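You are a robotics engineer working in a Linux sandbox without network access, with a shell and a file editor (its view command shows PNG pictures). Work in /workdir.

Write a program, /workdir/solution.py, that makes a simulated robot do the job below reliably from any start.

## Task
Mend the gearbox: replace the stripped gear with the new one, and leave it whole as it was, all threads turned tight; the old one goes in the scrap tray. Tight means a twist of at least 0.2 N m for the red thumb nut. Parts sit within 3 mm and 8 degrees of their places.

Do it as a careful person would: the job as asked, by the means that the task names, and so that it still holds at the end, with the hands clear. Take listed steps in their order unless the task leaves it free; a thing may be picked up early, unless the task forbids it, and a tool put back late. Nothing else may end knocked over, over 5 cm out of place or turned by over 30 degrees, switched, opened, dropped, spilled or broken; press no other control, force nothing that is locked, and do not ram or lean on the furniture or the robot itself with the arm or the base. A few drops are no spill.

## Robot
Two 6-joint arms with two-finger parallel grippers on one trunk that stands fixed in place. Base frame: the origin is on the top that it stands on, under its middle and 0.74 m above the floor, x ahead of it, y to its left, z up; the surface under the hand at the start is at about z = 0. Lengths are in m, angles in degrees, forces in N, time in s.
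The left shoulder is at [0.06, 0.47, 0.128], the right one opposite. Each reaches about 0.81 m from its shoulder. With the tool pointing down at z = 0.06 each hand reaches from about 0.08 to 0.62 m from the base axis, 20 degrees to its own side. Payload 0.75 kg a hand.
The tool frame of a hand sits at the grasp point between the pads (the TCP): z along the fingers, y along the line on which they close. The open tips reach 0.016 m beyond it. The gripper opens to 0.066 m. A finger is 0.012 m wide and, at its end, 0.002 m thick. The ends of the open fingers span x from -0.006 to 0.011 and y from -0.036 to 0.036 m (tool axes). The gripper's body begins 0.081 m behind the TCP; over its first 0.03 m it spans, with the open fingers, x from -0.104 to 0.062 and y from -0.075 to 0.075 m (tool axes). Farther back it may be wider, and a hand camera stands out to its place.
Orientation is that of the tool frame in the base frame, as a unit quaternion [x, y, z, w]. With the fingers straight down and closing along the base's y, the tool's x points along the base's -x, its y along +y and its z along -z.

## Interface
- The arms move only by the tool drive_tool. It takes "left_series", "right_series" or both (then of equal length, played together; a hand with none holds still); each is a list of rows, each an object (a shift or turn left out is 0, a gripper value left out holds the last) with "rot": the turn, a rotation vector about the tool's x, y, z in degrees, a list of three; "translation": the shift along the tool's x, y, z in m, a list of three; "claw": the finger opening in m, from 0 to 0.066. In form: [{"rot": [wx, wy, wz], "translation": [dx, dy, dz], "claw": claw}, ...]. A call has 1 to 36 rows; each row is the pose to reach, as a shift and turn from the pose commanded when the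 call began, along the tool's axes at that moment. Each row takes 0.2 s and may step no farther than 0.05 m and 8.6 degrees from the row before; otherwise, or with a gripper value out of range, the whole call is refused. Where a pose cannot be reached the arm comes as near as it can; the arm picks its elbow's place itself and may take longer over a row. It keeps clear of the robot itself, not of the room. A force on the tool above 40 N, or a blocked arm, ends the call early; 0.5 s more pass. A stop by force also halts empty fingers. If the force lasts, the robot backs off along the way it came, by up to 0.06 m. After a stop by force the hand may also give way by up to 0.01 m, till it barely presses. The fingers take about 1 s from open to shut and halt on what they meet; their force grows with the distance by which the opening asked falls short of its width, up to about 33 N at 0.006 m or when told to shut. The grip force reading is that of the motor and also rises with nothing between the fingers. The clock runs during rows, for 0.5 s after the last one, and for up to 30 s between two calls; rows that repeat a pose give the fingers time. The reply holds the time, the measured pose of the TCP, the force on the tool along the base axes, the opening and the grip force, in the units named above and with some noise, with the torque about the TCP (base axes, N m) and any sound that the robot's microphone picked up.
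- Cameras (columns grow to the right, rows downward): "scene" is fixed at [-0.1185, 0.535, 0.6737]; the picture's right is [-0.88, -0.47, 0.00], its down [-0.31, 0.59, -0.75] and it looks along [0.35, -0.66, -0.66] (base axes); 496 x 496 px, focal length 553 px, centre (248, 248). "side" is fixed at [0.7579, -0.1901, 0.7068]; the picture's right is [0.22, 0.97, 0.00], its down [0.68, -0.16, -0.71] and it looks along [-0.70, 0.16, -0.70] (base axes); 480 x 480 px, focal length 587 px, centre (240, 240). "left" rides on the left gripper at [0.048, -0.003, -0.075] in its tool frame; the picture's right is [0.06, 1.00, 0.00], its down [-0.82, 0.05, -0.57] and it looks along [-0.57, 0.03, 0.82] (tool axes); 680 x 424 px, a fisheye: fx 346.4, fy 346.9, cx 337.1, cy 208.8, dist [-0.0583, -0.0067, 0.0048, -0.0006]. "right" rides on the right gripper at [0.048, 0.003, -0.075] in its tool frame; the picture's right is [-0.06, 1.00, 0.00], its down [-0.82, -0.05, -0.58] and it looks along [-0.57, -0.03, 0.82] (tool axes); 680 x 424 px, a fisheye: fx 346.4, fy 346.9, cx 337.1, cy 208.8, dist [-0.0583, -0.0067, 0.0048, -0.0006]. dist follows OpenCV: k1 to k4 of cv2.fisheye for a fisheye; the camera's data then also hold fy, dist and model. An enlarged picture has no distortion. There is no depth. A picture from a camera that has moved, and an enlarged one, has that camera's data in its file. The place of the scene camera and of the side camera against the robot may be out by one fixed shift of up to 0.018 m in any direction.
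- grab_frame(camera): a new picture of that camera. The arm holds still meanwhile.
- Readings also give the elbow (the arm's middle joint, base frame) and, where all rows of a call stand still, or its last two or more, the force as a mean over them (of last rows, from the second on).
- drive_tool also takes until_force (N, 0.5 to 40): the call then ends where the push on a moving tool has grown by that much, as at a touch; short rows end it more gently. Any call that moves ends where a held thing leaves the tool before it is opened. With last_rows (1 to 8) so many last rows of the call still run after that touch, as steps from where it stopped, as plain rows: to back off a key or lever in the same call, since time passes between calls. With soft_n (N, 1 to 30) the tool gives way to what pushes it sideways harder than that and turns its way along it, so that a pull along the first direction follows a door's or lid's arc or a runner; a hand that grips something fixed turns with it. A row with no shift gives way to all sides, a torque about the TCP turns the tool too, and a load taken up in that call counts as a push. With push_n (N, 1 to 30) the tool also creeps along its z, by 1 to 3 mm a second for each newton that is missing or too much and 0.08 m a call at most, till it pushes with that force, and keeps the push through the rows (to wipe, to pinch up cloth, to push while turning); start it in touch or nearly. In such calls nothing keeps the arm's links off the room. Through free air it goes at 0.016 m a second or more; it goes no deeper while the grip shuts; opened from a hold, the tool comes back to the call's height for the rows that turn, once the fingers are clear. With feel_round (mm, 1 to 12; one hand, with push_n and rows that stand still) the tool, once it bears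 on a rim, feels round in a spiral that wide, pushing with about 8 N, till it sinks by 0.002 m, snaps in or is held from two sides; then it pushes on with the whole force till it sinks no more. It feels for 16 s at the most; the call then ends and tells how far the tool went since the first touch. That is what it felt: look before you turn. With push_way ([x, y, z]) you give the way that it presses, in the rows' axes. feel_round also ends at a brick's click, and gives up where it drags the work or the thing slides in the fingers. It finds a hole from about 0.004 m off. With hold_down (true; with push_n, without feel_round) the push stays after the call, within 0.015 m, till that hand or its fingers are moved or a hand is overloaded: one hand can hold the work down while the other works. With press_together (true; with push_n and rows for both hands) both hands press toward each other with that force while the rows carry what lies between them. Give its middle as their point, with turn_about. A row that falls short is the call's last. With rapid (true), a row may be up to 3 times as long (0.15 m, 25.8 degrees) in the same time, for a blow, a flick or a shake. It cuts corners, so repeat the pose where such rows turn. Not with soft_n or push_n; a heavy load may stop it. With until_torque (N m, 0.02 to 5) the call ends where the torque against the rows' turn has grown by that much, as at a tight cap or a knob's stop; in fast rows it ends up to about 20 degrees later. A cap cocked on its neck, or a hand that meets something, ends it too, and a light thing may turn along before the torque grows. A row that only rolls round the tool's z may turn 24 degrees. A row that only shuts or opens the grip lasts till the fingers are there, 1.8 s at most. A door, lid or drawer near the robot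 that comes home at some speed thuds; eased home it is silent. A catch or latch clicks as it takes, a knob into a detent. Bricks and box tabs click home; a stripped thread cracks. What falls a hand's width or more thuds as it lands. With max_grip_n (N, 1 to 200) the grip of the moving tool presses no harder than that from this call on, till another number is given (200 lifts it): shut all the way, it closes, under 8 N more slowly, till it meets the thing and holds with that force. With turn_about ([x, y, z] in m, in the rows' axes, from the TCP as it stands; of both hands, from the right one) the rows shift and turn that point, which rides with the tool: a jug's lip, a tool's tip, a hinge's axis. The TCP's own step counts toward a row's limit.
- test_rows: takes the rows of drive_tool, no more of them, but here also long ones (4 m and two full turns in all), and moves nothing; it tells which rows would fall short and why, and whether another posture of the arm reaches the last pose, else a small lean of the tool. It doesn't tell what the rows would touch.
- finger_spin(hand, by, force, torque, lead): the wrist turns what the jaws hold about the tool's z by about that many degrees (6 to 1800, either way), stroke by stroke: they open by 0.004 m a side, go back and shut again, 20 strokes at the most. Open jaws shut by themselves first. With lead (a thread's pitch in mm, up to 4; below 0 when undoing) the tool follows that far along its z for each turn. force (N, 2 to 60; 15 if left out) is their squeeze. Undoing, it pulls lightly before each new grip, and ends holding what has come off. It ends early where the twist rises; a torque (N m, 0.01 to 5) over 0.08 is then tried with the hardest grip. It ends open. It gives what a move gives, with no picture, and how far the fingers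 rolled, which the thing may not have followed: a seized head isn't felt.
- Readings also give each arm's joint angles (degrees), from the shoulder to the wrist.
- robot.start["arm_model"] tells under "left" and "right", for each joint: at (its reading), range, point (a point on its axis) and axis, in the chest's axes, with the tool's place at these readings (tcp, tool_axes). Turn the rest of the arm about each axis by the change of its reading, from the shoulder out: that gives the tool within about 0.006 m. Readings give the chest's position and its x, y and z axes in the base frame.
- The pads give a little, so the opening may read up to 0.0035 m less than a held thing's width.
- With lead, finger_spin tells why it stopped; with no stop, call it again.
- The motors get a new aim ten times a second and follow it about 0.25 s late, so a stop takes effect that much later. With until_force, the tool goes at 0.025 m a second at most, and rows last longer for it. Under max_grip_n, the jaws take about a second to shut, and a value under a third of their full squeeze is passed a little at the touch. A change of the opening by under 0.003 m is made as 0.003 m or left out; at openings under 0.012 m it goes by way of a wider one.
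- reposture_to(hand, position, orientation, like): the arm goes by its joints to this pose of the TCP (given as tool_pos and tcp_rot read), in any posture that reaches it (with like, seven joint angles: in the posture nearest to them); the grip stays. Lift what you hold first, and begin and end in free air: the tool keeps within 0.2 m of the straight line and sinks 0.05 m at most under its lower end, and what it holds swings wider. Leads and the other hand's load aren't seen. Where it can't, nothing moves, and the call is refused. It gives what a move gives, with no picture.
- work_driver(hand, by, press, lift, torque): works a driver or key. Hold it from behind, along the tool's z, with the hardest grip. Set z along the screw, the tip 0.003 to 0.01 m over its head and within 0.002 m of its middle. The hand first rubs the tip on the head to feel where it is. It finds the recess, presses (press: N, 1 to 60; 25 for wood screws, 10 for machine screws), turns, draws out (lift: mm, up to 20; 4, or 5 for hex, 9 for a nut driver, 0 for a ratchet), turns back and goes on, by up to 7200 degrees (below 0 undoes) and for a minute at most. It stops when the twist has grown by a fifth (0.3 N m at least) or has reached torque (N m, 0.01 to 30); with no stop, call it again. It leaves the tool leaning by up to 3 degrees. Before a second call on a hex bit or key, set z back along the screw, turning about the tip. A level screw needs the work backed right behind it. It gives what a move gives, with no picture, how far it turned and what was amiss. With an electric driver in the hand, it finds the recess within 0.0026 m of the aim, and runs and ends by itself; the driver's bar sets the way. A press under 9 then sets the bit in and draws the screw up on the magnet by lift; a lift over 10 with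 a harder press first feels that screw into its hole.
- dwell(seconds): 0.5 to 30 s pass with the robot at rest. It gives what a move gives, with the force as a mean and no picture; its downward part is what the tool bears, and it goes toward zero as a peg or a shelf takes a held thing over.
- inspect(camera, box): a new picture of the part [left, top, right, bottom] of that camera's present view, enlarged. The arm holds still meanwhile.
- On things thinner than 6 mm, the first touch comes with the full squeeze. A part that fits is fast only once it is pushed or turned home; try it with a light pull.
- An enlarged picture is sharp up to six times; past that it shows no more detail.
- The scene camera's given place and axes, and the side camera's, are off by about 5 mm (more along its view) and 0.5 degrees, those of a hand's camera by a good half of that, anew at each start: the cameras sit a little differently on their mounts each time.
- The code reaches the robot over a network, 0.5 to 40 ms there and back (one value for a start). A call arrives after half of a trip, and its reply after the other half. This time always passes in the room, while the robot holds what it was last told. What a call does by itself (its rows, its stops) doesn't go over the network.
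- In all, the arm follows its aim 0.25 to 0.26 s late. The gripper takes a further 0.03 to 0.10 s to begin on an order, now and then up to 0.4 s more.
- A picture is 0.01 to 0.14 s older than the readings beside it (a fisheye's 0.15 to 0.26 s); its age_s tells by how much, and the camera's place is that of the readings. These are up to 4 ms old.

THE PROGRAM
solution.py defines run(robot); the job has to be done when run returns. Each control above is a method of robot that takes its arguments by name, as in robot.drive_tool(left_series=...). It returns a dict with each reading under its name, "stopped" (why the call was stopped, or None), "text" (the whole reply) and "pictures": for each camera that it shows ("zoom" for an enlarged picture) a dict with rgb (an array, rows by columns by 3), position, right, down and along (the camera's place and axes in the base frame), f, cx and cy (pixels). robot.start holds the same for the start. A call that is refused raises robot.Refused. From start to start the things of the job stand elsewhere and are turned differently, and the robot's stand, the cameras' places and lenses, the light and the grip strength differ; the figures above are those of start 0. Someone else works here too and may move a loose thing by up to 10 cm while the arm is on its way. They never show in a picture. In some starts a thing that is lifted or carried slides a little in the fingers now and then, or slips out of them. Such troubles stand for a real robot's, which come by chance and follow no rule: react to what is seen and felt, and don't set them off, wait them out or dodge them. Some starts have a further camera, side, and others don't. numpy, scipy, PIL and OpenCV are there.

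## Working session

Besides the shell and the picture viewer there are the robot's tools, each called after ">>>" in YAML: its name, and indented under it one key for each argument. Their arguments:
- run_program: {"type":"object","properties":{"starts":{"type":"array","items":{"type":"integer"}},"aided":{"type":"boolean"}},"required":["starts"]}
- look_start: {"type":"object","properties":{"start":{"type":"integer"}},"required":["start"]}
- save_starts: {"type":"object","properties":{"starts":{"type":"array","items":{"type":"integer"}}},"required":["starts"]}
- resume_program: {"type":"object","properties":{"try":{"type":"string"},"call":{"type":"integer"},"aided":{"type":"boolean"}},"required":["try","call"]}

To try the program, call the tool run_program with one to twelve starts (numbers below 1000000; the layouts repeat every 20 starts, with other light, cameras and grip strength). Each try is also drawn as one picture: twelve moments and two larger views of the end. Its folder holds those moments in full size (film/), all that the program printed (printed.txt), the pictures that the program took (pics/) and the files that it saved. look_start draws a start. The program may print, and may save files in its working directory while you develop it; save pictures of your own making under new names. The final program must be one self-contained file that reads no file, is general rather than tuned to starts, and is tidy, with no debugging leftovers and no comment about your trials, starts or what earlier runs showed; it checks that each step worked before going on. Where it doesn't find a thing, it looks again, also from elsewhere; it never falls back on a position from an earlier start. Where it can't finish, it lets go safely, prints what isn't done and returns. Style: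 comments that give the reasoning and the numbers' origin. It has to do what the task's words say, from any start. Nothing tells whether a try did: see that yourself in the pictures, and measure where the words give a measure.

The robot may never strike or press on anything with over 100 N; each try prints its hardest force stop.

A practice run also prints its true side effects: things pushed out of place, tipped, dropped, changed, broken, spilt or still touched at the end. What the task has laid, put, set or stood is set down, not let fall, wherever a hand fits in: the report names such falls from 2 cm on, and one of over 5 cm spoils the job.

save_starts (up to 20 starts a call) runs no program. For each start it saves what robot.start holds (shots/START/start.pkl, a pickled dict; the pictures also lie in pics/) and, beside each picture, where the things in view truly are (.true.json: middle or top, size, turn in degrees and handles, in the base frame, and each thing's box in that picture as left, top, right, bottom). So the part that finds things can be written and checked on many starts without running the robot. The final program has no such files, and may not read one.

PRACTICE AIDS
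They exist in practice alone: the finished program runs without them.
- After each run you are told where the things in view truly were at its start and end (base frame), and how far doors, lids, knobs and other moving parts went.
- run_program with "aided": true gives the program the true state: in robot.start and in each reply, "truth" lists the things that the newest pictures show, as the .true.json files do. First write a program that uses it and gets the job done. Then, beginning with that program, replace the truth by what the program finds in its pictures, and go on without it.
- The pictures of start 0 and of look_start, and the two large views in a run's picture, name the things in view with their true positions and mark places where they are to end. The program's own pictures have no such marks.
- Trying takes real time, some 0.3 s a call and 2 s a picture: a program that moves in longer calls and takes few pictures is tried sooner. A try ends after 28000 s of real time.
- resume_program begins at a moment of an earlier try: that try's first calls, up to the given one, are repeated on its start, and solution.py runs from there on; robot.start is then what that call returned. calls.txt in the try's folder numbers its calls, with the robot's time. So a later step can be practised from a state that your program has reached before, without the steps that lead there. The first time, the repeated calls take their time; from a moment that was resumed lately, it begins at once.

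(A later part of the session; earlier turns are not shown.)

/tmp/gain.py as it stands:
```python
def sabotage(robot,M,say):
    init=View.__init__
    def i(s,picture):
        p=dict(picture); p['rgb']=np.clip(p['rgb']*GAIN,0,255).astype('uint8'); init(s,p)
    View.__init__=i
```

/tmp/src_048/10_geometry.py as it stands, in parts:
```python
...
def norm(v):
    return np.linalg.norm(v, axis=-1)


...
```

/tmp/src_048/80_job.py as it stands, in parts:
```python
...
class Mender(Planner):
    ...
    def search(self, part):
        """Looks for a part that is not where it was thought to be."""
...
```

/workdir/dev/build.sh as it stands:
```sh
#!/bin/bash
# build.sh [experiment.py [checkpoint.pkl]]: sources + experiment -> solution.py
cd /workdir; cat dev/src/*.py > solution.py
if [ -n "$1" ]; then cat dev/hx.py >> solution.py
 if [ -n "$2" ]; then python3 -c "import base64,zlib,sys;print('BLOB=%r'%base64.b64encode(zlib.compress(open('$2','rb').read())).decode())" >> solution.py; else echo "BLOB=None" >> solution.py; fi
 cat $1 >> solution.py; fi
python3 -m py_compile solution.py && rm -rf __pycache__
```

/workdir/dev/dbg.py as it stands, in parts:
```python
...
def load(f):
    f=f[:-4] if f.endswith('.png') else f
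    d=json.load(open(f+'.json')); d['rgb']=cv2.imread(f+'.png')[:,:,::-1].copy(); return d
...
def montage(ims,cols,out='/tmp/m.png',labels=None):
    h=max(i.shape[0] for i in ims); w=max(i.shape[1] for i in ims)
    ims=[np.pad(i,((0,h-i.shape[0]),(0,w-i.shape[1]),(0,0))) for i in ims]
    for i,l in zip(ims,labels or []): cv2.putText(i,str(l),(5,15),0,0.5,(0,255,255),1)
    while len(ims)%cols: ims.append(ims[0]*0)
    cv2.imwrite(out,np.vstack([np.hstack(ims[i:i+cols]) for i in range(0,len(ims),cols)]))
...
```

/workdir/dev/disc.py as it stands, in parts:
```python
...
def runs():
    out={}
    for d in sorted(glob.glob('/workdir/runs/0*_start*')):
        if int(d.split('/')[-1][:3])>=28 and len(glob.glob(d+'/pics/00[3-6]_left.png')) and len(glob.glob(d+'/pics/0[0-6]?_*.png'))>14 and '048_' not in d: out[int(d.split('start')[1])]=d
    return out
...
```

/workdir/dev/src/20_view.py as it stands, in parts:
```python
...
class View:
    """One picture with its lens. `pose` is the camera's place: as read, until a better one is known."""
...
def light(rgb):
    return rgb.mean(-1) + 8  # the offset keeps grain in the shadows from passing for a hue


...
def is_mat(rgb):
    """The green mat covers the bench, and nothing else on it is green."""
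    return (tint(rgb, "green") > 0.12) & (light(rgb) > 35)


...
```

```bash
sleep 360; wc -l /tmp/dnew /tmp/dold; python - <<'EOF'
import numpy as np,re
N={l.split()[0]:l.strip() for l in open('/tmp/dnew')}; O={l.split()[0]:l.strip() for l in open('/tmp/dold')}
for s in N:
    if s not in O: continue
    try: a,b=np.load('/tmp/h_old_%s_1.npy'%s),np.load('/tmp/h_new_%s_1.npy'%s)
    except Exception: print(N[s],O[s]); continue
    f=lambda l:np.array(eval(re.search(r'shares (\[.*?\])',l)[1]))
    g=lambda l:[np.array(x.split(),float) for x in re.findall(r'(?:tray|new) \[(.*?)\]',l)]
    moved=len(g(N[s]))!=len(g(O[s])) or any(np.linalg.norm(x-y)>7 for x,y in zip(g(N[s]),g(O[s])))
    lost,gained=((a-b)>0.03).sum(),((b-a)>0.03).sum()
    if moved or lost>150 or gained>150 or (f(N[s])-f(O[s])).min()<-0.03 or f(N[s]).min()<0.8 or len(g(N[s]))<2: print(lost,gained,'\n ',O[s],'\n ',N[s])
EOF
```

```text
   70 /tmp/dnew
   70 /tmp/dold
  140 total
112 552 
  21 1.0 fingers 11 shares [0.95, 1.0, 0.99, 1.0, 1.0, 0.97] tray [ 98. 275.] new [  85. -120.] bare 689 
  21 1.0 fingers 11 shares [0.95, 1.0, 0.99, 1.0, 1.0, 0.97] tray [ 98. 275.] new [  85. -120.] bare 682
715 0 
  22 1.0 fingers 12 shares [0.9, 0.95, 0.97, 0.97, 0.95, 0.94] tray [220. 218.] new [ 318. -240.] bare 793 
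  22 1.0 fingers 12 shares [0.94, 0.95, 0.97, 0.99, 0.95, 0.94] tray [220. 218.] new [ 315. -240.] bare 804
768 1 
  23 1.0 fingers 12 shares [0.96, 0.9, 0.95, 0.99, 0.92, 0.92] tray [278. 260.] new [ 252. -148.] bare 822 
  23 1.0 fingers 12 shares [0.99, 0.93, 0.95, 0.99, 0.92, 0.93] tray [278. 260.] new [ 252. -148.] bare 834
422 700 
  24 1.0 fingers 12 shares [0.95, 1.0, 0.99, 1.0, 1.0, 1.0] tray [330. 218.] new [ 300. -182.] bare 995 
  24 1.0 fingers 12 shares [0.95, 1.0, 0.99, 1.0, 1.0, 1.0] tray [330. 218.] new [ 300. -182.] bare 986
524 28 
  27 1.0 fingers 12 shares [0.99, 0.91, 0.95, 0.97, 0.99, 0.94] tray [138. 165.] new [  88. -308.] bare 677 
  27 1.0 fingers 12 shares [0.99, 0.91, 0.95, 1.0, 0.99, 0.94] tray [138. 162.] new [  88. -308.] bare 683
50 519 
  28 1.0 fingers 12 shares [1.0, 1.0, 1.0, 1.0, 1.0, 0.97] tray [160. 245.] new [ 28. -92.] bare 662 
  28 1.0 fingers 12 shares [1.0, 1.0, 1.0, 1.0, 1.0, 0.97] tray [160. 245.] new [ 28. -92.] bare 652
668 5 
  29 1.0 fingers 12 shares [1.0, 0.93, 0.95, 1.0, 0.94, 0.93] tray [180. 178.] new [ 188. -325.] bare 775 
  29 1.0 fingers 12 shares [1.0, 0.93, 0.95, 1.0, 0.94, 0.93] tray [180. 178.] new [ 188. -322.] bare 784
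79 154 
  30 1.0 fingers 12 shares [0.98, 1.0, 0.98, 1.0, 0.98, 0.96] tray [315. 228.] new [ 390. -215.] bare 1047 
  30 1.0 fingers 12 shares [0.98, 1.0, 0.98, 1.0, 0.98, 0.96] tray [315. 228.] new [ 390. -215.] bare 1046
54 625 
  31 1.0 fingers 11 shares [0.96, 0.99, 0.98, 1.0, 0.99, 0.99] tray [ 92. 232.] new [ 182. -278.] bare 700 
  31 1.0 fingers 11 shares [0.98, 1.0, 0.98, 1.0, 0.99, 0.99] tray [ 92. 232.] new [ 182. -278.] bare 686
144 639 
  35 1.0 fingers 12 shares [0.99, 1.0, 0.98, 1.0, 0.98, 0.99] tray [212. 335.] new [ 328. -245.] bare 960 
  35 1.0 fingers 12 shares [1.0, 0.99, 0.98, 1.0, 0.98, 0.99] tray [212. 335.] new [ 328. -245.] bare 954
17 2056 
  36 1.0 fingers 12 shares [1.0, 1.0, 0.97, 0.96, 0.98, 0.99] tray [265. 305.] new [138. -65.] bare 872 
  36 1.0 fingers 12 shares [1.0, 1.0, 0.97, 0.96, 0.98, 0.99] tray [265. 305.] new [138. -65.] bare 865
190 70 
  20 1.0 fingers 12 shares [0.98, 0.93, 0.94, 0.96, 0.96, 0.95] tray [235. 210.] new [ 280. -282.] bare 827 
  20 1.0 fingers 12 shares [0.98, 0.93, 0.94, 0.96, 0.96, 0.95] tray [235. 210.] new [ 280. -282.] bare 829
19 194 
  25 1.0 fingers 12 shares [1.0, 0.96, 0.97, 0.85, 0.88, 0.8] tray [262. 250.] new [ 295. -240.] bare 880 
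  25 1.0 fingers 12 shares [1.0, 0.96, 0.98, 0.88, 0.89, 0.8] tray [262. 250.] new [ 295. -240.] bare 877
918 15 
  26 1.0 fingers 12 shares [1.0, 0.96, 0.95, 0.84, 0.93, 0.89] tray [215. 292.] new [ 258. -252.] bare 772 
  26 1.0 fingers 12 shares [1.0, 0.96, 0.96, 0.93, 0.94, 0.92] tray [215. 290.] new [ 258. -252.] bare 787
304 17 
  33 1.0 fingers 12 shares [0.91, 0.94, 0.98, 1.0, 0.98, 0.94] tray [285. 210.] new [ 328. -235.] bare 1025 
  33 1.0 fingers 12 shares [0.91, 0.94, 0.99, 1.0, 0.98, 0.95] tray [285. 210.] new [ 328. -235.] bare 1030
139 2965 
  34 1.0 fingers 12 shares [0.97, 1.0, 1.0, 0.96, 0.99, 0.95] tray [170. 248.] new [ 220. -278.] bare 718 
  34 1.0 fingers 12 shares [1.0, 1.0, 1.0, 0.96, 0.99, 0.95] tray [170. 250.] new [ 220. -278.] bare 704
197 318 
  37 1.0 fingers 12 shares [0.95, 0.97, 0.98, 0.97, 0.98, 1.0] tray [235. 300.] new [ 312. -232.] bare 781 
  37 1.0 fingers 12 shares [0.95, 0.97, 0.98, 0.97, 0.98, 1.0] tray [238. 300.] new [ 312. -232.] bare 783
53 2629 
  38 1.0 fingers 12 shares [0.98, 0.99, 0.98, 0.95, 0.98, 0.84] tray [282. 252.] new [ 210. -160.] bare 904 
  38 1.0 fingers 12 shares [0.98, 0.99, 0.99, 0.95, 0.98, 0.83] tray [282. 252.] new [ 210. -160.] bare 897
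127 437 
  39 1.0 fingers 12 shares [1.0, 1.0, 0.92, 0.96, 0.97, 0.99] tray [250. 142.] new [ 235. -305.] bare 781 
  39 1.0 fingers 12 shares [1.0, 1.0, 0.92, 0.96, 0.98, 0.99] tray [250. 142.] new [ 235. -305.] bare 772
185 98 
  41 1.0 fingers 12 shares [0.99, 0.99, 0.99, 1.0, 1.0, 1.0] tray [ 95. 275.] new [  85. -122.] bare 679 
  41 1.0 fingers 12 shares [0.99, 0.99, 0.99, 1.0, 1.0, 1.0] tray [ 95. 275.] new [  85. -120.] bare 677
99 460 
  42 1.0 fingers 12 shares [0.95, 1.0, 0.99, 0.99, 0.95, 0.99] tray [218. 218.] new [ 315. -242.] bare 804 
  42 1.0 fingers 12 shares [0.95, 1.0, 0.99, 0.99, 0.95, 0.99] tray [218. 218.] new [ 312. -242.] bare 796
227 453 
  43 1.0 fingers 12 shares [0.95, 0.99, 0.93, 0.95, 0.97, 0.98] tray [278. 260.] new [ 255. -148.] bare 854 
  43 1.0 fingers 12 shares [0.95, 0.99, 0.94, 0.95, 0.96, 0.98] tray [278. 260.] new [ 255. -148.] bare 845
174 468 
  47 1.0 fingers 12 shares [1.0, 1.0, 1.0, 1.0, 0.96, 0.92] tray [138. 160.] new [  88. -310.] bare 688 
  47 1.0 fingers 12 shares [1.0, 1.0, 1.0, 1.0, 0.96, 0.92] tray [138. 160.] new [  88. -308.] bare 684
699 1 
  48 1.0 fingers 10 shares [0.99, 0.96, 0.94, 0.94, 1.0, 0.99] tray [160. 245.] new [ 28. -92.] bare 648 
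  48 1.0 fingers 10 shares [1.0, 0.97, 0.94, 0.96, 1.0, 0.99] tray [160. 242.] new [ 28. -92.] bare 658
839 0 
  51 1.0 fingers 12 shares [1.0, 0.82, 0.92, 0.0, 0.91, 0.9] tray [ 90. 235.] new [ 182. -278.] bare 682 
  51 1.0 fingers 12 shares [1.0, 0.89, 0.96, 0.0, 0.98, 0.97] tray [ 90. 230.] new [ 182. -278.] bare 694
119 539 
  52 1.0 fingers 9 shares [0.98, 0.99, 0.98, 0.99, 0.97, 0.99] tray [188. 132.] new [ 122. -258.] bare 603 
  52 1.0 fingers 9 shares [0.98, 0.99, 0.98, 0.99, 0.97, 0.98] tray [188. 132.] new [ 122. -260.] bare 593
213 98 
  54 1.0 fingers 12 shares [1.0, 0.97, 0.98, 0.96, 1.0, 0.98] tray [170. 250.] new [ 220. -278.] bare 697 
  54 1.0 fingers 12 shares [1.0, 0.97, 0.98, 0.96, 1.0, 0.98] tray [170. 250.] new [ 220. -278.] bare 702
145 347 
  58 1.0 fingers 12 shares [0.94, 1.0, 0.93, 0.98, 0.98, 0.96] tray [285. 250.] new [ 212. -158.] bare 893 
  58 1.0 fingers 12 shares [0.94, 1.0, 0.93, 0.98, 0.99, 0.95] tray [285. 250.] new [ 212. -158.] bare 891
76 486 
  101 1.0 fingers 12 shares [1.0, 1.0, 1.0, 1.0, 1.0, 1.0] tray [ 95. 278.] new [  85. -120.] bare 680 
  101 1.0 fingers 12 shares [1.0, 1.0, 1.0, 1.0, 1.0, 1.0] tray [ 95. 275.] new [  85. -120.] bare 674
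184 330 
  102 1.0 fingers 12 shares [0.95, 1.0, 0.99, 0.99, 0.94, 0.98] tray [218. 218.] new [ 312. -242.] bare 798 
  102 1.0 fingers 12 shares [0.95, 1.0, 0.99, 0.99, 0.94, 0.98] tray [218. 218.] new [ 312. -242.] bare 799
89 567 
  103 1.0 fingers 12 shares [0.95, 1.0, 0.99, 0.99, 0.98, 1.0] tray [278. 260.] new [ 252. -145.] bare 842 
  103 1.0 fingers 12 shares [0.95, 0.99, 0.99, 0.99, 0.98, 1.0] tray [278. 260.] new [ 252. -145.] bare 837
696 56 
  104 1.0 fingers 12 shares [0.94, 0.92, 0.95, 0.98, 0.96, 0.9] tray [330. 215.] new [ 300. -182.] bare 986 
  104 1.0 fingers 12 shares [0.95, 0.92, 0.95, 1.0, 0.96, 0.91] tray [330. 215.] new [ 300. -182.] bare 995
79 1082 
  105 1.0 fingers 12 shares [0.96, 1.0, 0.99, 0.88, 0.93, 0.81] tray [265. 248.] new [ 295. -242.] bare 894 
  105 1.0 fingers 12 shares [0.96, 1.0, 0.99, 0.88, 0.93, 0.81] tray [262. 248.] new [ 295. -242.] bare 879
3946 218 
  106 1.0 fingers 12 shares [0.97, 0.94, 0.93, 1.0, 0.99, 1.0] tray [218. 290.] new [ 255. -252.] bare 798 
  106 1.0 fingers 12 shares [0.99, 0.94, 0.93, 1.0, 0.99, 1.0] tray [215. 292.] new [ 258. -252.] bare 804
73 259 
  107 1.0 fingers 12 shares [0.97, 1.0, 1.0, 0.96, 0.99, 0.97] tray [138. 162.] new [  90. -310.] bare 684 
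  107 1.0 fingers 12 shares [1.0, 0.99, 1.0, 0.96, 0.99, 0.97] tray [138. 162.] new [  90. -308.] bare 681
70 715 
  108 1.0 fingers 12 shares [1.0, 1.0, 1.0, 0.91, 0.95, 1.0] tray [162. 245.] new [ 28. -95.] bare 669 
  108 1.0 fingers 12 shares [1.0, 1.0, 1.0, 0.97, 0.95, 1.0] tray [160. 242.] new [ 28. -92.] bare 657
26 377 
  109 1.0 fingers 11 shares [1.0, 1.0, 0.96, 1.0, 0.99, 1.0] tray [178. 175.] new [ 188. -325.] bare 790 
  109 1.0 fingers 11 shares [1.0, 1.0, 0.97, 1.0, 0.99, 1.0] tray [178. 175.] new [ 188. -325.] bare 783
61 646 
  110 1.0 fingers 12 shares [0.98, 1.0, 0.98, 0.96, 0.95, 0.93] tray [315. 230.] new [ 390. -215.] bare 1052 
  110 1.0 fingers 12 shares [0.99, 1.0, 0.98, 0.96, 0.96, 0.93] tray [315. 230.] new [ 390. -215.] bare 1053
39 596 
  111 1.0 fingers 12 shares [0.97, 0.99, 0.99, 1.0, 0.99, 0.96] tray [ 90. 232.] new [ 182. -278.] bare 694 
  111 1.0 fingers 12 shares [1.0, 0.99, 0.99, 1.0, 0.99, 0.96] tray [ 90. 232.] new [ 182. -278.] bare 689
237 60 
  112 1.0 fingers 12 shares [0.97, 0.98, 0.98, 0.98, 0.95, 0.99] tray [190. 135.] new [ 122. -260.] bare 596 
  112 1.0 fingers 12 shares [0.97, 0.98, 0.98, 0.98, 0.95, 0.99] tray [190. 135.] new [ 122. -260.] bare 597
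52 668 
  113 1.0 fingers 12 shares [0.9, 0.95, 0.98, 1.0, 0.98, 0.97] tray [285. 210.] new [ 328. -238.] bare 1045 
  113 1.0 fingers 12 shares [0.9, 0.95, 0.98, 1.0, 0.99, 0.97] tray [285. 210.] new [ 325. -238.] bare 1041
584 1 
  114 1.0 fingers 12 shares [0.99, 0.96, 0.99, 0.96, 0.97, 0.93] tray [170. 250.] new [ 220. -278.] bare 694 
  114 1.0 fingers 12 shares [1.0, 0.96, 0.99, 0.96, 0.97, 0.93] tray [170. 250.] new [ 220. -278.] bare 703
248 448 
  115 1.0 fingers 12 shares [0.95, 0.99, 0.98, 1.0, 0.97, 0.93] tray [215. 330.] new [ 328. -245.] bare 960 
  115 1.0 fingers 12 shares [0.95, 0.99, 0.98, 1.0, 0.97, 0.93] tray [215. 330.] new [ 328. -245.] bare 961
612 56 
  116 1.0 fingers 12 shares [0.99, 1.0, 0.96, 0.98, 0.93, 0.93] tray [265. 300.] new [132. -70.] bare 851 
  116 1.0 fingers 12 shares [0.99, 1.0, 0.96, 1.0, 0.94, 0.94] tray [265. 298.] new [132. -70.] bare 859
21 382 
  117 1.0 fingers 12 shares [0.94, 0.98, 0.97, 0.96, 0.98, 0.99] tray [238. 298.] new [ 312. -232.] bare 795 
  117 1.0 fingers 12 shares [0.95, 0.99, 0.96, 0.96, 0.98, 0.99] tray [238. 298.] new [ 312. -232.] bare 791
783 0 
  118 1.0 fingers 12 shares [0.98, 0.92, 0.92, 0.94, 0.99, 0.94] tray [282. 252.] new [ 212. -158.] bare 886 
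  118 1.0 fingers 12 shares [0.98, 0.92, 0.92, 0.95, 0.99, 0.94] tray [282. 252.] new [ 212. -158.] bare 895
864 0 
  119 1.0 fingers 12 shares [0.99, 0.93, 0.97, 0.99, 0.96, 0.93] tray [248. 142.] new [ 238. -300.] bare 755 
  119 1.0 fingers 12 shares [0.99, 0.93, 0.97, 0.99, 0.97, 0.93] tray [248. 142.] new [ 238. -300.] bare 770
245 155 
  120 1.0 fingers 12 shares [0.95, 0.98, 0.95, 1.0, 0.99, 0.97] tray [235. 210.] new [ 280. -282.] bare 836 
  120 1.0 fingers 12 shares [0.95, 0.98, 0.95, 1.0, 0.99, 0.97] tray [232. 210.] new [ 280. -282.] bare 836
82 166 
  121 1.0 fingers 12 shares [1.0, 1.0, 0.98, 1.0, 0.97, 0.99] tray [ 98. 275.] new [  88. -122.] bare 686 
  121 1.0 fingers 12 shares [1.0, 1.0, 0.98, 1.0, 0.97, 0.99] tray [ 98. 275.] new [  88. -120.] bare 683
572 0 
  122 1.0 fingers 12 shares [0.92, 0.94, 0.93, 1.0, 0.98, 0.96] tray [218. 218.] new [ 315. -242.] bare 797 
  122 1.0 fingers 12 shares [0.95, 0.94, 0.93, 1.0, 0.98, 0.96] tray [218. 218.] new [ 312. -242.] bare 805
110 619 
  123 1.0 fingers 12 shares [1.0, 1.0, 0.99, 0.99, 0.97, 0.99] tray [278. 260.] new [ 252. -148.] bare 847 
  123 1.0 fingers 12 shares [1.0, 0.99, 0.99, 0.99, 0.97, 0.99] tray [278. 260.] new [ 252. -148.] bare 838
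342 152 
  124 1.0 fingers 12 shares [0.95, 0.95, 0.95, 0.96, 0.95, 0.91] tray [330. 218.] new [ 302. -182.] bare 988 
  124 1.0 fingers 12 shares [0.95, 0.95, 0.95, 0.96, 0.95, 0.91] tray [330. 218.] new [ 300. -182.] bare 990
12 1020 
  125 1.0 fingers 12 shares [0.99, 1.0, 0.99, 0.89, 0.97, 0.86] tray [262. 248.] new [ 292. -242.] bare 887 
  125 1.0 fingers 12 shares [0.99, 1.0, 1.0, 0.89, 0.97, 0.86] tray [262. 248.] new [ 292. -242.] bare 878
441 78 
  126 1.0 fingers 12 shares [1.0, 1.0, 0.96, 0.95, 0.97, 0.93] tray [218. 292.] new [ 258. -252.] bare 784 
  126 1.0 fingers 12 shares [1.0, 1.0, 0.96, 0.96, 0.97, 0.93] tray [218. 292.] new [ 258. -252.] bare 789
544 2 
  127 1.0 fingers 12 shares [0.96, 0.92, 0.94, 1.0, 1.0, 0.94] tray [135. 162.] new [  88. -308.] bare 671 
  127 1.0 fingers 12 shares [0.99, 0.92, 0.95, 1.0, 1.0, 0.94] tray [135. 162.] new [  88. -308.] bare 682
28 705 
  128 1.0 fingers 12 shares [1.0, 1.0, 1.0, 0.99, 1.0, 0.99] tray [162. 242.] new [ 28. -92.] bare 664 
  128 1.0 fingers 12 shares [1.0, 1.0, 1.0, 0.99, 1.0, 0.99] tray [162. 245.] new [ 28. -92.] bare 649
183 133 
  129 1.0 fingers 12 shares [1.0, 0.99, 0.92, 1.0, 0.95, 0.97] tray [180. 178.] new [ 188. -325.] bare 776 
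  129 1.0 fingers 12 shares [1.0, 0.99, 0.92, 1.0, 0.95, 0.97] tray [178. 180.] new [ 185. -325.] bare 778
2 548 
  130 1.0 fingers 12 shares [0.99, 1.0, 0.99, 0.96, 0.99, 0.97] tray [315. 228.] new [ 390. -215.] bare 1055 
  130 1.0 fingers 12 shares [0.99, 1.0, 0.99, 0.96, 0.99, 0.97] tray [315. 228.] new [ 390. -215.] bare 1044
161 583 
  131 1.0 fingers 11 shares [1.0, 0.98, 0.97, 0.86, 0.99, 1.0] tray [ 90. 232.] new [ 182. -278.] bare 694 
  131 1.0 fingers 11 shares [1.0, 0.98, 0.97, 0.94, 0.99, 1.0] tray [ 90. 232.] new [ 182. -278.] bare 687
172 111 
  132 1.0 fingers 12 shares [0.98, 0.99, 0.97, 0.98, 0.96, 0.99] tray [188. 138.] new [ 120. -260.] bare 594 
  132 1.0 fingers 12 shares [0.98, 0.99, 0.97, 0.98, 0.96, 0.99] tray [188. 138.] new [ 120. -260.] bare 594
8 323 
  133 1.0 fingers 12 shares [0.95, 1.0, 0.99, 1.0, 0.97, 0.95] tray [285. 210.] new [ 328. -235.] bare 1035 
  133 1.0 fingers 12 shares [0.95, 1.0, 0.99, 1.0, 0.97, 0.95] tray [285. 210.] new [ 328. -235.] bare 1034
102 503 
  134 1.0 fingers 12 shares [1.0, 1.0, 1.0, 0.95, 0.99, 1.0] tray [172. 250.] new [ 222. -278.] bare 712 
  134 1.0 fingers 12 shares [1.0, 1.0, 1.0, 0.96, 0.99, 1.0] tray [172. 250.] new [ 222. -278.] bare 704
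112 382 
  135 1.0 fingers 12 shares [1.0, 1.0, 0.98, 1.0, 0.97, 0.99] tray [215. 332.] new [ 330. -242.] bare 969 
  135 1.0 fingers 12 shares [1.0, 1.0, 0.98, 1.0, 0.97, 0.99] tray [215. 332.] new [ 328. -245.] bare 963
1085 0 
  136 1.0 fingers 12 shares [0.96, 0.92, 0.9, 0.71, 0.84, 0.78] tray [272. 298.] new [132. -68.] bare 835 
  136 1.0 fingers 12 shares [1.0, 0.95, 0.91, 0.95, 0.95, 0.92] tray [270. 295.] new [132. -68.] bare 857
310 25 
  137 1.0 fingers 12 shares [0.95, 0.98, 0.97, 1.0, 0.98, 0.99] tray [230. 300.] new [ 312. -232.] bare 773 
  137 1.0 fingers 12 shares [0.95, 0.98, 0.97, 1.0, 0.99, 0.99] tray [230. 300.] new [ 310. -232.] bare 780
144 622 
  141 1.0 fingers 12 shares [1.0, 1.0, 1.0, 1.0, 1.0, 1.0] tray [ 98. 275.] new [  85. -122.] bare 691 
  141 1.0 fingers 12 shares [1.0, 1.0, 1.0, 1.0, 1.0, 1.0] tray [ 98. 275.] new [  85. -120.] bare 681
339 149 
  147 1.0 fingers 12 shares [0.97, 0.99, 0.97, 1.0, 0.99, 0.94] tray [135. 162.] new [  88. -310.] bare 688 
  147 1.0 fingers 12 shares [1.0, 0.99, 0.97, 1.0, 0.99, 0.94] tray [135. 165.] new [  88. -308.] bare 685
235 290 
  148 1.0 fingers 12 shares [1.0, 0.99, 1.0, 0.98, 0.96, 0.93] tray [162. 245.] new [ 28. -92.] bare 655 
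  148 1.0 fingers 12 shares [1.0, 1.0, 1.0, 0.98, 0.96, 0.93] tray [162. 245.] new [ 28. -92.] bare 654
```

```bash
cd /workdir/dev; python - <<'EOF'
exec(open('/workdir/dev/dbg.py').read())
ims=[]
S=(106,34,38,36,136,105)
for s in S:
    a,b=np.load('/tmp/h_old_%s_1.npy'%s),np.load('/tmp/h_new_%s_1.npy'%s)
    ims.append(np.ascontiguousarray((np.dstack([b,b,a])*900).astype('uint8')[::-1,::-1]))
montage(ims,3,labels=S)
EOF
```

```text
(no output)
```

View /tmp/m.png

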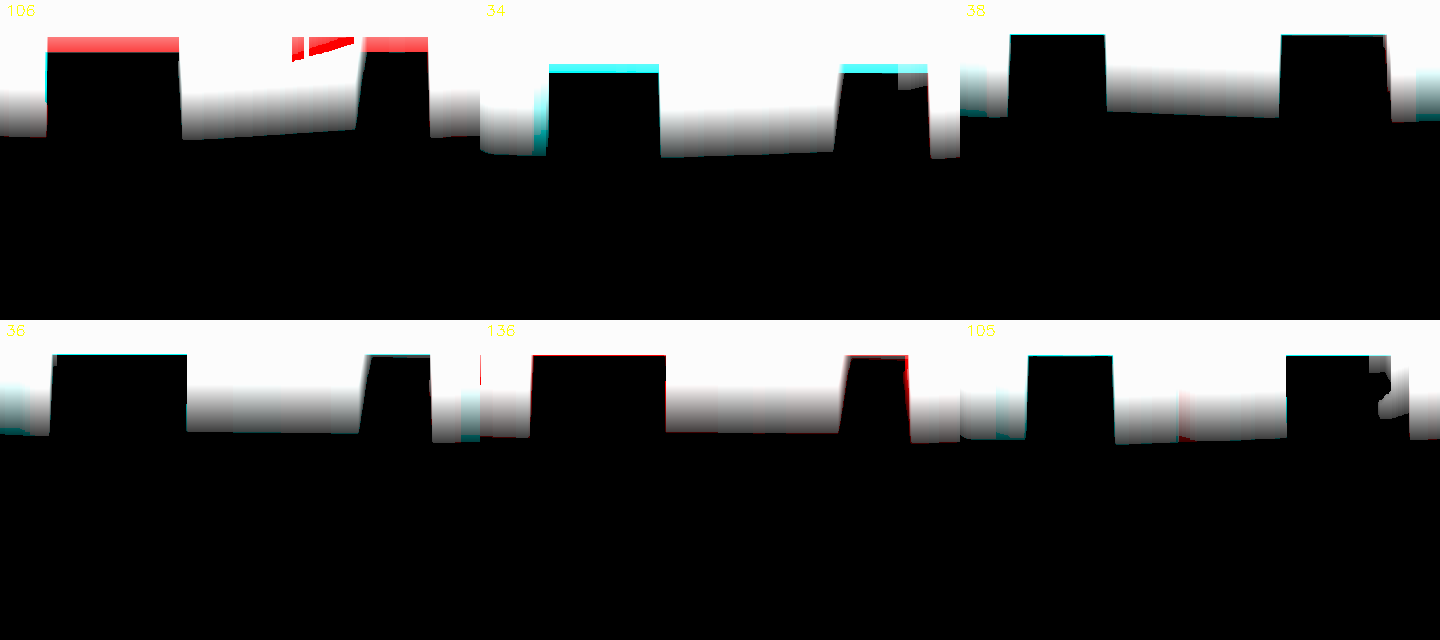

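```bash
cd /workdir/dev; cat > /tmp/t.py <<'EOF'
exec(open('/workdir/dev/disc.py').read().split("if __name__")[0])
rs=runs(); ims=[]
for s in (106,34):
    fs=sorted(f for f in glob.glob(rs[s]+'/pics/0[0-9][0-9]_*.png') if '/000_' not in f)[:12]
    for i in (0,3):
        v=View(load(fs[i])); c=v.rgb
        old=((c[...,1]-np.maximum(c[...,0],c[...,2]))/light(c)>0.12)&(light(c)>35); new=is_mat(c)
        im=c[...,::-1].astype('uint8').copy(); im[new&~old]=(0,0,255); im[old&~new]=(255,0,255); ims.append(im)
        for m in (new&~old,old&~new): print(s,i,m.sum(),np.median(c[m],0) if m.any() else '')
montage(ims,2)
EOF
python /tmp/t.py
```

```text
106 0 2366 [37.244  55.5183 50.3138]
106 0 365 [36.2892 43.1567 37.3689]
106 3 183 [ 60.4145 105.4926  96.4907]
106 3 4219 [34.6539 42.7304 34.1414]
34 0 27 [ 59.0534 100.7742  93.3208]
34 0 4640 [43.2836 54.082  44.3627]
34 3 888 [25.7127 43.2614 39.2019]
34 3 2109 [38.6228 48.841  41.4161]
```

View /tmp/m.png

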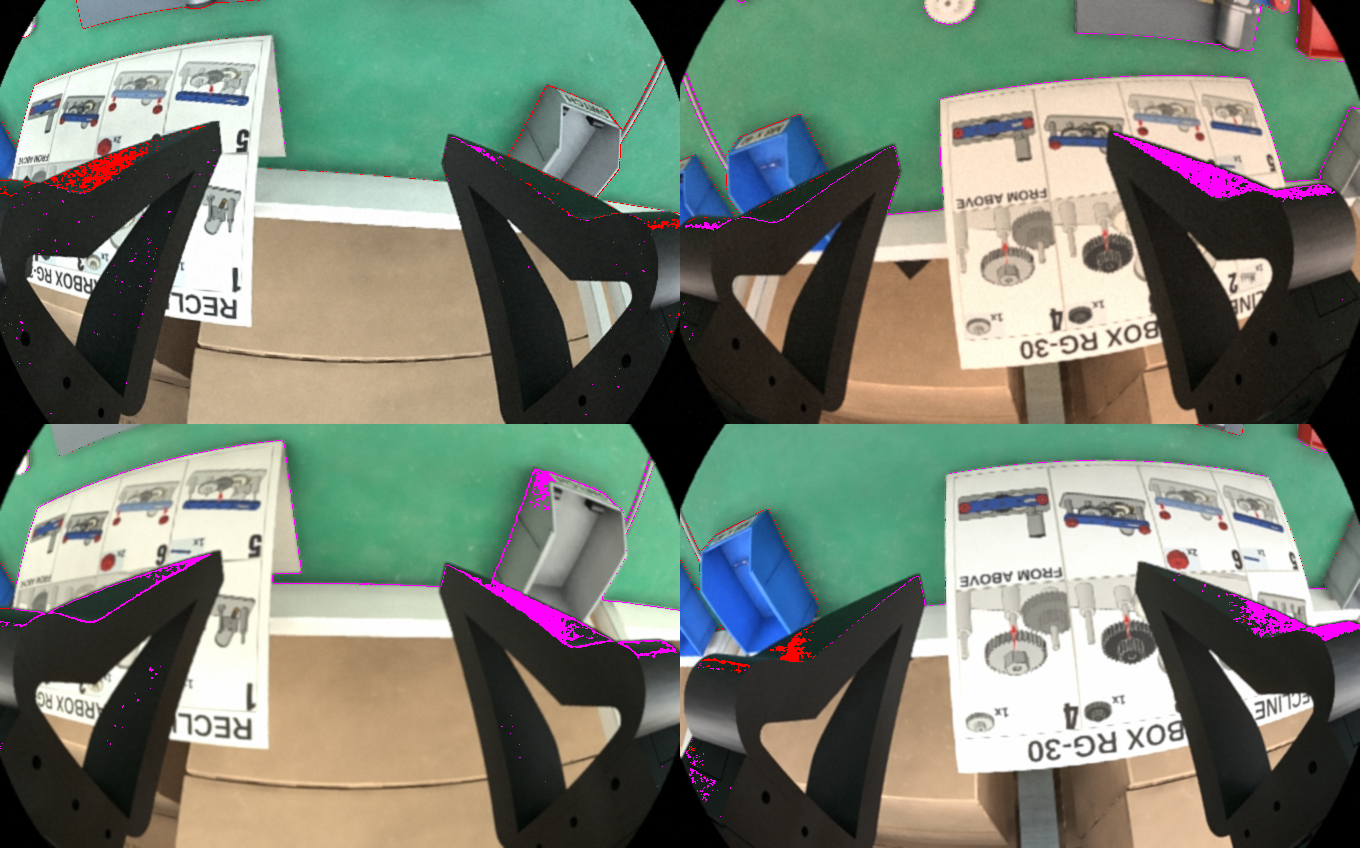

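```bash
cd /workdir/dev; (echo GAIN=1.12; cat /tmp/gain.py full.py) > /tmp/gainfull.py; ./build.sh /tmp/gainfull.py
```

```text
(no output)
```

>>> run_program:
  starts: [51,48,15,104,32]

```text
start 51: the program ran to its end; ended at 1389 s after 536 calls; force stops 0; side effects: none; picture: runs/049_start51/film.png
truly, at the start (base frame, m): new gear middle [0.183, -0.276, 0.011], turned -41.0 degrees; middle gear middle [0.15, -0.052, 0.042], turned -90.0 degrees; output gear middle [0.15, -0.088, 0.053], turned -90.0 degrees; bearing bridge middle [0.15, -0.05, 0.07], turned -90.0 degrees; red thumb nut middle [0.15, 0.034, 0.081], turned -90.0 degrees; red thumb nut middle [0.15, -0.134, 0.081], turned -90.0 degrees; stripped gear middle [0.15, -0.016, 0.031], turned -90.0 degrees; scrap tray top [0.094, 0.231, 0.004], turned -59.0 degrees; leaflet middle [0.386, 0.005, 0.133], turned -93.0 degrees; gearbox case middle [0.181, -0.05, 0.05], turned -90.0 degrees; scrap tray middle [0.094, 0.231, 0.015], turned -59.0 degrees
truly, at the end (base frame, m): new gear middle [0.15, -0.016, 0.031], turned -91.0 degrees; middle gear middle [0.15, -0.052, 0.042], turned -98.0 degrees; output gear middle [0.15, -0.088, 0.053], turned -76.0 degrees; bearing bridge middle [0.15, -0.05, 0.069], turned -91.0 degrees; red thumb nut middle [0.151, 0.034, 0.081], turned -144.0 degrees; red thumb nut middle [0.149, -0.134, 0.081], turned -112.0 degrees; stripped gear middle [0.09, 0.226, 0.015], turned -152.0 degrees; scrap tray top [0.094, 0.231, 0.004], turned -59.0 degrees; limit switch middle [0.328, 0.545, 0.013], turned -90.0 degrees; parts bin middle [0.4, 0.5, 0.043], turned -92.0 degrees; parts bin middle [0.4, -0.6, 0.043], turned -88.0 degrees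; hex bolt middle [0.369, -0.63, 0.009], turned -87.0 degrees; scrap tray middle [0.094, 0.231, 0.015], turned -59.0 degrees
[306] TROUBLE the new gear is not where it was
DONE
cpu 54

start 48: the program ran to its end; ended at 1451 s after 573 calls; force stops 0; side effects: none; picture: runs/049_start48/film.png
truly, at the start (base frame, m): new gear middle [0.032, -0.095, 0.011], turned -27.0 degrees; middle gear middle [0.15, -0.052, 0.042], turned -90.0 degrees; output gear middle [0.15, -0.088, 0.053], turned -90.0 degrees; bearing bridge middle [0.15, -0.05, 0.07], turned -90.0 degrees; red thumb nut middle [0.15, 0.034, 0.081], turned -90.0 degrees; red thumb nut middle [0.15, -0.134, 0.081], turned -90.0 degrees; stripped gear middle [0.15, -0.016, 0.031], turned -90.0 degrees; scrap tray top [0.159, 0.248, 0.004], turned -125.0 degrees; leaflet middle [0.377, -0.105, 0.133], turned -90.0 degrees; gearbox case middle [0.181, -0.05, 0.05], turned -90.0 degrees; scrap tray middle [0.159, 0.248, 0.015], turned -125.0 degrees; parts bin middle [0.4, 0.5, 0.043], turned -92.0 degrees
truly, at the end (base frame, m): new gear middle [0.15, -0.016, 0.031], turned 9.0 degrees; middle gear middle [0.15, -0.052, 0.042], turned -77.0 degrees; output gear middle [0.15, -0.088, 0.053], turned -87.0 degrees; bearing bridge middle [0.15, -0.049, 0.069], turned -90.0 degrees; red thumb nut middle [0.15, 0.034, 0.081], turned -121.0 degrees; red thumb nut middle [0.15, -0.134, 0.081], turned -49.0 degrees; stripped gear middle [0.159, 0.247, 0.015], turned -52.0 degrees; scrap tray top [0.159, 0.248, 0.004], turned -125.0 degrees; limit switch middle [0.328, 0.545, 0.013], turned -90.0 degrees; parts bin middle [0.4, 0.5, 0.043], turned -92.0 degrees; hex bolt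 middle [0.387, -0.566, 0.009], turned -90.0 degrees; parts bin middle [0.4, -0.6, 0.043], turned -88.0 degrees; scrap tray middle [0.159, 0.248, 0.015], turned -125.0 degrees; hex bolt middle [0.369, -0.63, 0.009], turned -87.0 degrees; leaflet middle [0.377, -0.105, 0.133], turned -90.0 degrees
[318] TROUBLE the new gear is not where it was
[497] TROUBLE the second nut has tipped in the fingers
DONE
cpu 70

start 15: the program ran to its end; ended at 3751 s after 1411 calls; force stops 0; side effects: none; picture: runs/049_start15/film.png
truly, at the start (base frame, m): new gear middle [0.326, -0.243, 0.011], turned 85.0 degrees; middle gear middle [0.3, 0.048, 0.042], turned -90.0 degrees; output gear middle [0.3, 0.012, 0.053], turned -90.0 degrees; bearing bridge middle [0.3, 0.05, 0.07], turned -90.0 degrees; red thumb nut middle [0.3, 0.134, 0.081], turned -90.0 degrees; red thumb nut middle [0.3, -0.034, 0.081], turned -90.0 degrees; stripped gear middle [0.3, 0.084, 0.031], turned -90.0 degrees; scrap tray top [0.218, 0.332, 0.004], turned -59.0 degrees; leaflet middle [0.531, 0.028, 0.133], turned -91.0 degrees; gearbox case middle [0.331, 0.05, 0.05], turned -90.0 degrees; scrap tray middle [0.218, 0.332, 0.015], turned -59.0 degrees
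truly, at the end (base frame, m): new gear middle [0.326, -0.243, 0.011], turned 85.0 degrees; middle gear middle [0.141, 0.201, 0.011], turned -91.0 degrees; output gear middle [0.182, 0.06, 0.011], turned -90.0 degrees; bearing bridge middle [0.362, 0.339, 0.005], turned -60.0 degrees; red thumb nut middle [0.201, 0.14, 0.008], turned -95.0 degrees; red thumb nut middle [0.2, -0.039, 0.008], turned -66.0 degrees; stripped gear middle [0.219, 0.331, 0.015], turned -76.0 degrees; scrap tray top [0.218, 0.332, 0.004], turned -59.0 degrees; scrap tray middle [0.218, 0.332, 0.015], turned -59.0 degrees; hex bolt middle [0.519, -0.53, 0.009], turned -87.0 degrees; hex bolt middle [0.537, -0.467, 0.009], turned -90.0 degrees; parts bin middle [0.55, -0.5, 0.043], turned -88.0 degrees; limit switch middle [0.478, 0.645, 0.013], turned -90.0 degrees; hex bolt middle [0.56, -0.466, 0.009], turned -86.0 degrees; parts bin middle [0.55, 0.6, 0.043], turned -92.0 degrees; gearbox case middle [0.331, 0.05, 0.05], turned -90.0 degrees
[258] TROUBLE the new gear is not where it was
[430] TROUBLE the new gear was not found
[560] TROUBLE there is no free way for the right hand
[607] TROUBLE the new gear was not found
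[712] TROUBLE there is no free way for the right hand
[731] TROUBLE there is no free way for the right hand
[743] TROUBLE the new gear was not found
[911] TROUBLE the new gear was not found
[1068] TROUBLE the new gear was not found
[1234] TROUBLE the new gear was not found
[1408] TROUBLE the new gear was not found
GAVE UP put the new gear on
cpu 890

start 104: the program ran to its end; ended at 1021 s after 516 calls; force stops 0; side effects: none; picture: runs/049_start104/film.png
truly, at the start (base frame, m): new gear middle [0.295, -0.184, 0.011], turned -100.0 degrees; middle gear middle [0.3, -0.002, 0.042], turned -90.0 degrees; output gear middle [0.3, -0.038, 0.053], turned -90.0 degrees; bearing bridge middle [0.3, 0.0, 0.07], turned -90.0 degrees; red thumb nut middle [0.3, 0.084, 0.081], turned -90.0 degrees; red thumb nut middle [0.3, -0.084, 0.081], turned -90.0 degrees; stripped gear middle [0.3, 0.034, 0.031], turned -90.0 degrees; scrap tray top [0.324, 0.216, 0.004], turned -68.0 degrees; scrap tray middle [0.324, 0.216, 0.015], turned -68.0 degrees; gearbox case middle [0.331, 0.0, 0.05], turned -90.0 degrees; leaflet middle [0.561, 0.115, 0.133], turned -91.0 degrees
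truly, at the end (base frame, m): new gear middle [0.3, 0.034, 0.031], turned 146.0 degrees; middle gear middle [0.3, -0.002, 0.042], turned -76.0 degrees; output gear middle [0.3, -0.038, 0.053], turned -98.0 degrees; bearing bridge middle [0.3, 0.0, 0.069], turned -90.0 degrees; red thumb nut middle [0.301, 0.084, 0.081], turned -179.0 degrees; red thumb nut middle [0.299, -0.084, 0.081], turned -165.0 degrees; stripped gear middle [0.326, 0.213, 0.015], turned -75.0 degrees; scrap tray top [0.324, 0.216, 0.004], turned -68.0 degrees; scrap tray middle [0.324, 0.216, 0.015], turned -68.0 degrees; hex bolt middle [0.537, -0.517, 0.009], turned -90.0 degrees; hex bolt middle [0.519, -0.58, 0.009], turned -87.0 degrees; parts bin middle [0.55, -0.55, 0.043], turned -88.0 degrees; parts bin middle [0.55, 0.55, 0.043], turned -92.0 degrees; hex bolt middle [0.56, -0.516, 0.009], turned -86.0 degrees
DONE
cpu 53

start 32: the program ran to its end; ended at 1492 s after 579 calls; force stops 0; side effects: none; picture: runs/049_start32/film.png
truly, at the start (base frame, m): new gear middle [0.12, -0.255, 0.011], turned 164.0 degrees; middle gear middle [0.1, -0.102, 0.042], turned -90.0 degrees; output gear middle [0.1, -0.138, 0.053], turned -90.0 degrees; bearing bridge middle [0.1, -0.1, 0.07], turned -90.0 degrees; red thumb nut middle [0.1, -0.016, 0.081], turned -90.0 degrees; red thumb nut middle [0.1, -0.184, 0.081], turned -90.0 degrees; stripped gear middle [0.1, -0.066, 0.031], turned -90.0 degrees; scrap tray top [0.182, 0.135, 0.004], turned -96.0 degrees; parts bin middle [0.35, 0.45, 0.043], turned -92.0 degrees; limit switch middle [0.421, 0.406, 0.013], turned -89.0 degrees; limit switch middle [0.334, 0.41, 0.013], turned -94.0 degrees; limit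 switch middle [0.277, 0.495, 0.013], turned -90.0 degrees; limit switch middle [0.275, 0.41, 0.013], turned -93.0 degrees; leaflet middle [0.36, -0.117, 0.133], turned -91.0 degrees; gearbox case middle [0.131, -0.1, 0.05], turned -90.0 degrees; scrap tray middle [0.182, 0.135, 0.015], turned -96.0 degrees
truly, at the end (base frame, m): new gear middle [0.1, -0.066, 0.031], turned -152.0 degrees; middle gear middle [0.1, -0.102, 0.042], turned -98.0 degrees; output gear middle [0.1, -0.138, 0.053], turned -113.0 degrees; bearing bridge middle [0.1, -0.1, 0.069], turned -90.0 degrees; red thumb nut middle [0.101, -0.016, 0.081], turned -100.0 degrees; red thumb nut middle [0.099, -0.184, 0.081], turned -122.0 degrees; stripped gear middle [0.182, 0.137, 0.015], turned 179.0 degrees; scrap tray top [0.182, 0.135, 0.004], turned -96.0 degrees; limit switch middle [0.277, 0.495, 0.013], turned -90.0 degrees; parts bin middle [0.35, 0.45, 0.043], turned -92.0 degrees; hex bolt middle [0.338, -0.616, 0.009], turned -90.0 degrees; parts bin middle [0.35, -0.65, 0.043], turned -88.0 degrees; hex bolt middle [0.319, -0.68, 0.009], turned -87.0 degrees; leaflet middle [0.36, -0.117, 0.133], turned -91.0 degrees; scrap tray middle [0.182, 0.135, 0.015], turned -96.0 degrees
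[330] TROUBLE there is no free way for the right hand
DONE
cpu 65
```

```bash
cd /workdir/runs; grep -B3 -A3 "tipped" 049_start48/log.txt 048_start131/log.txt | cut -c1-150; grep -B6 -A6 "no free way" 049_start32/log.txt | cut -c1-150; grep -A14 "take new gear" 049_start15/log.txt | head -24| cut -c1-150; python -c "
import cv2,numpy as np,glob
fs=['049_start15/v258.jpg']+[f for f in sorted(glob.glob('049_start15/v*.jpg')) if 258<int(f.split('/v')[1][:-4])<300][:2]+['049_start48/v497.jpg']
print(fs)
ims=[cv2.imread(f) for f in fs]
cv2.imwrite('/tmp/m.png',np.vstack([np.hstack(ims[i:i+2]) for i in (0,2)]))"
```

```text
049_start48/log.txt-     v489 right [(1.0, 85), (0.96, 104)]
049_start48/log.txt-[493 1223] put_on second nut right
049_start48/log.txt-[497 1228]    load second nut 0.93 [ 0.8 -0.3  0. ] tilt 4.0 w 26.4 11
049_start48/log.txt:[497 1228] TROUBLE the second nut has tipped in the fingers
049_start48/log.txt-     v497 right [(0.93, 78)]
049_start48/log.txt-[497 1228] put_on second nut right
049_start48/log.txt-[501 1236]    load second nut 0.94 [-0.3  0.1 -0.1] tilt 1.1 w 26.4 1
--
048_start131/log.txt-[524 1285]    caught -1.9 [-0.2  1.3 19.4] True
048_start131/log.txt-     v521 right [(0.86, 76), (0.83, 204)]
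048_start131/log.txt-[527 1288]    load second nut 0.95 [ 1.1 -0.  -0.4] tilt 5.8 w 26.1 4
048_start131/log.txt:[527 1288] TROUBLE the second nut has tipped in the fingers
048_start131/log.txt-     v527 right [(0.95, 82)]
048_start131/log.txt-[527 1288] put_on second nut right
048_start131/log.txt-[531 1293]    load second nut 0.9 [ 0.3  0.  -0.4] tilt 1.6 w 26.1 1
     v321 right [(0.62, 66), (0.93, 290)]
[330 847]    part new gear 0.74 [-0.1  0.1  0.7] z 20.7
[330 847]       on pin [-0.1  0.1  0.6]
     v330 right [(0.95, 373), (0.74, 66)]
[330 847] CK 08 call 330 t 846.9
[330 847] take middle gear None
[330 847] TROUBLE there is no free way for the right hand
[330 847] take middle gear None
[334 858]    part middle gear 0.84 [-0.7 -0.6  0. ] z 0.3
     v334 right [(0.0, 0), (0.0, 0), (0.84, 91)]
[339 865] put_on middle gear right
[344 878]    load middle gear 0.79 [-0.3 -0.6 -0.3] tilt 0.2 w 19.4 11
[346 886]    caught -10.6 [1.9 0.4 3.2] True
[253 519] take new gear None
[258 529]    part new gear 0.55 [-1.8  4.3  1.9] z 1.9
[258 529] TROUBLE the new gear is not where it was
     v258 right [(0.34, 10), (0.34, 10), (0.55, 77)]
[258 529] search new gear None
     v262 right [(0.55, 204), (0.55, 204)]
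[265 540]    fallen 0.84 0.64 105 [ 325.2 -243.3   -0. ] tilt 178
     v265 right [(1.0, 31), (1.0, 31), (0.64, 105)]
[269 557]    fallen 0.55 0.51 77 [ 327.9 -244.9    3.3] tilt 173
     v269 right [(0.3, 91), (0.3, 92), (0.51, 77)]
[274 578]    fallen 0.81 0.53 80 [ 324.9 -243.5   -2.5] tilt 167
     v274 right [(0.0, 0), (0.0, 0), (0.53, 80)]
     v278 right [(0.43, 206), (0.44, 208)]
     v281 right [(0.0, 0), (0.0, 0)]
     v284 right [(0.68, 352)]
['049_start15/v258.jpg', '049_start15/v262.jpg', '049_start15/v265.jpg', '049_start48/v497.jpg']
```

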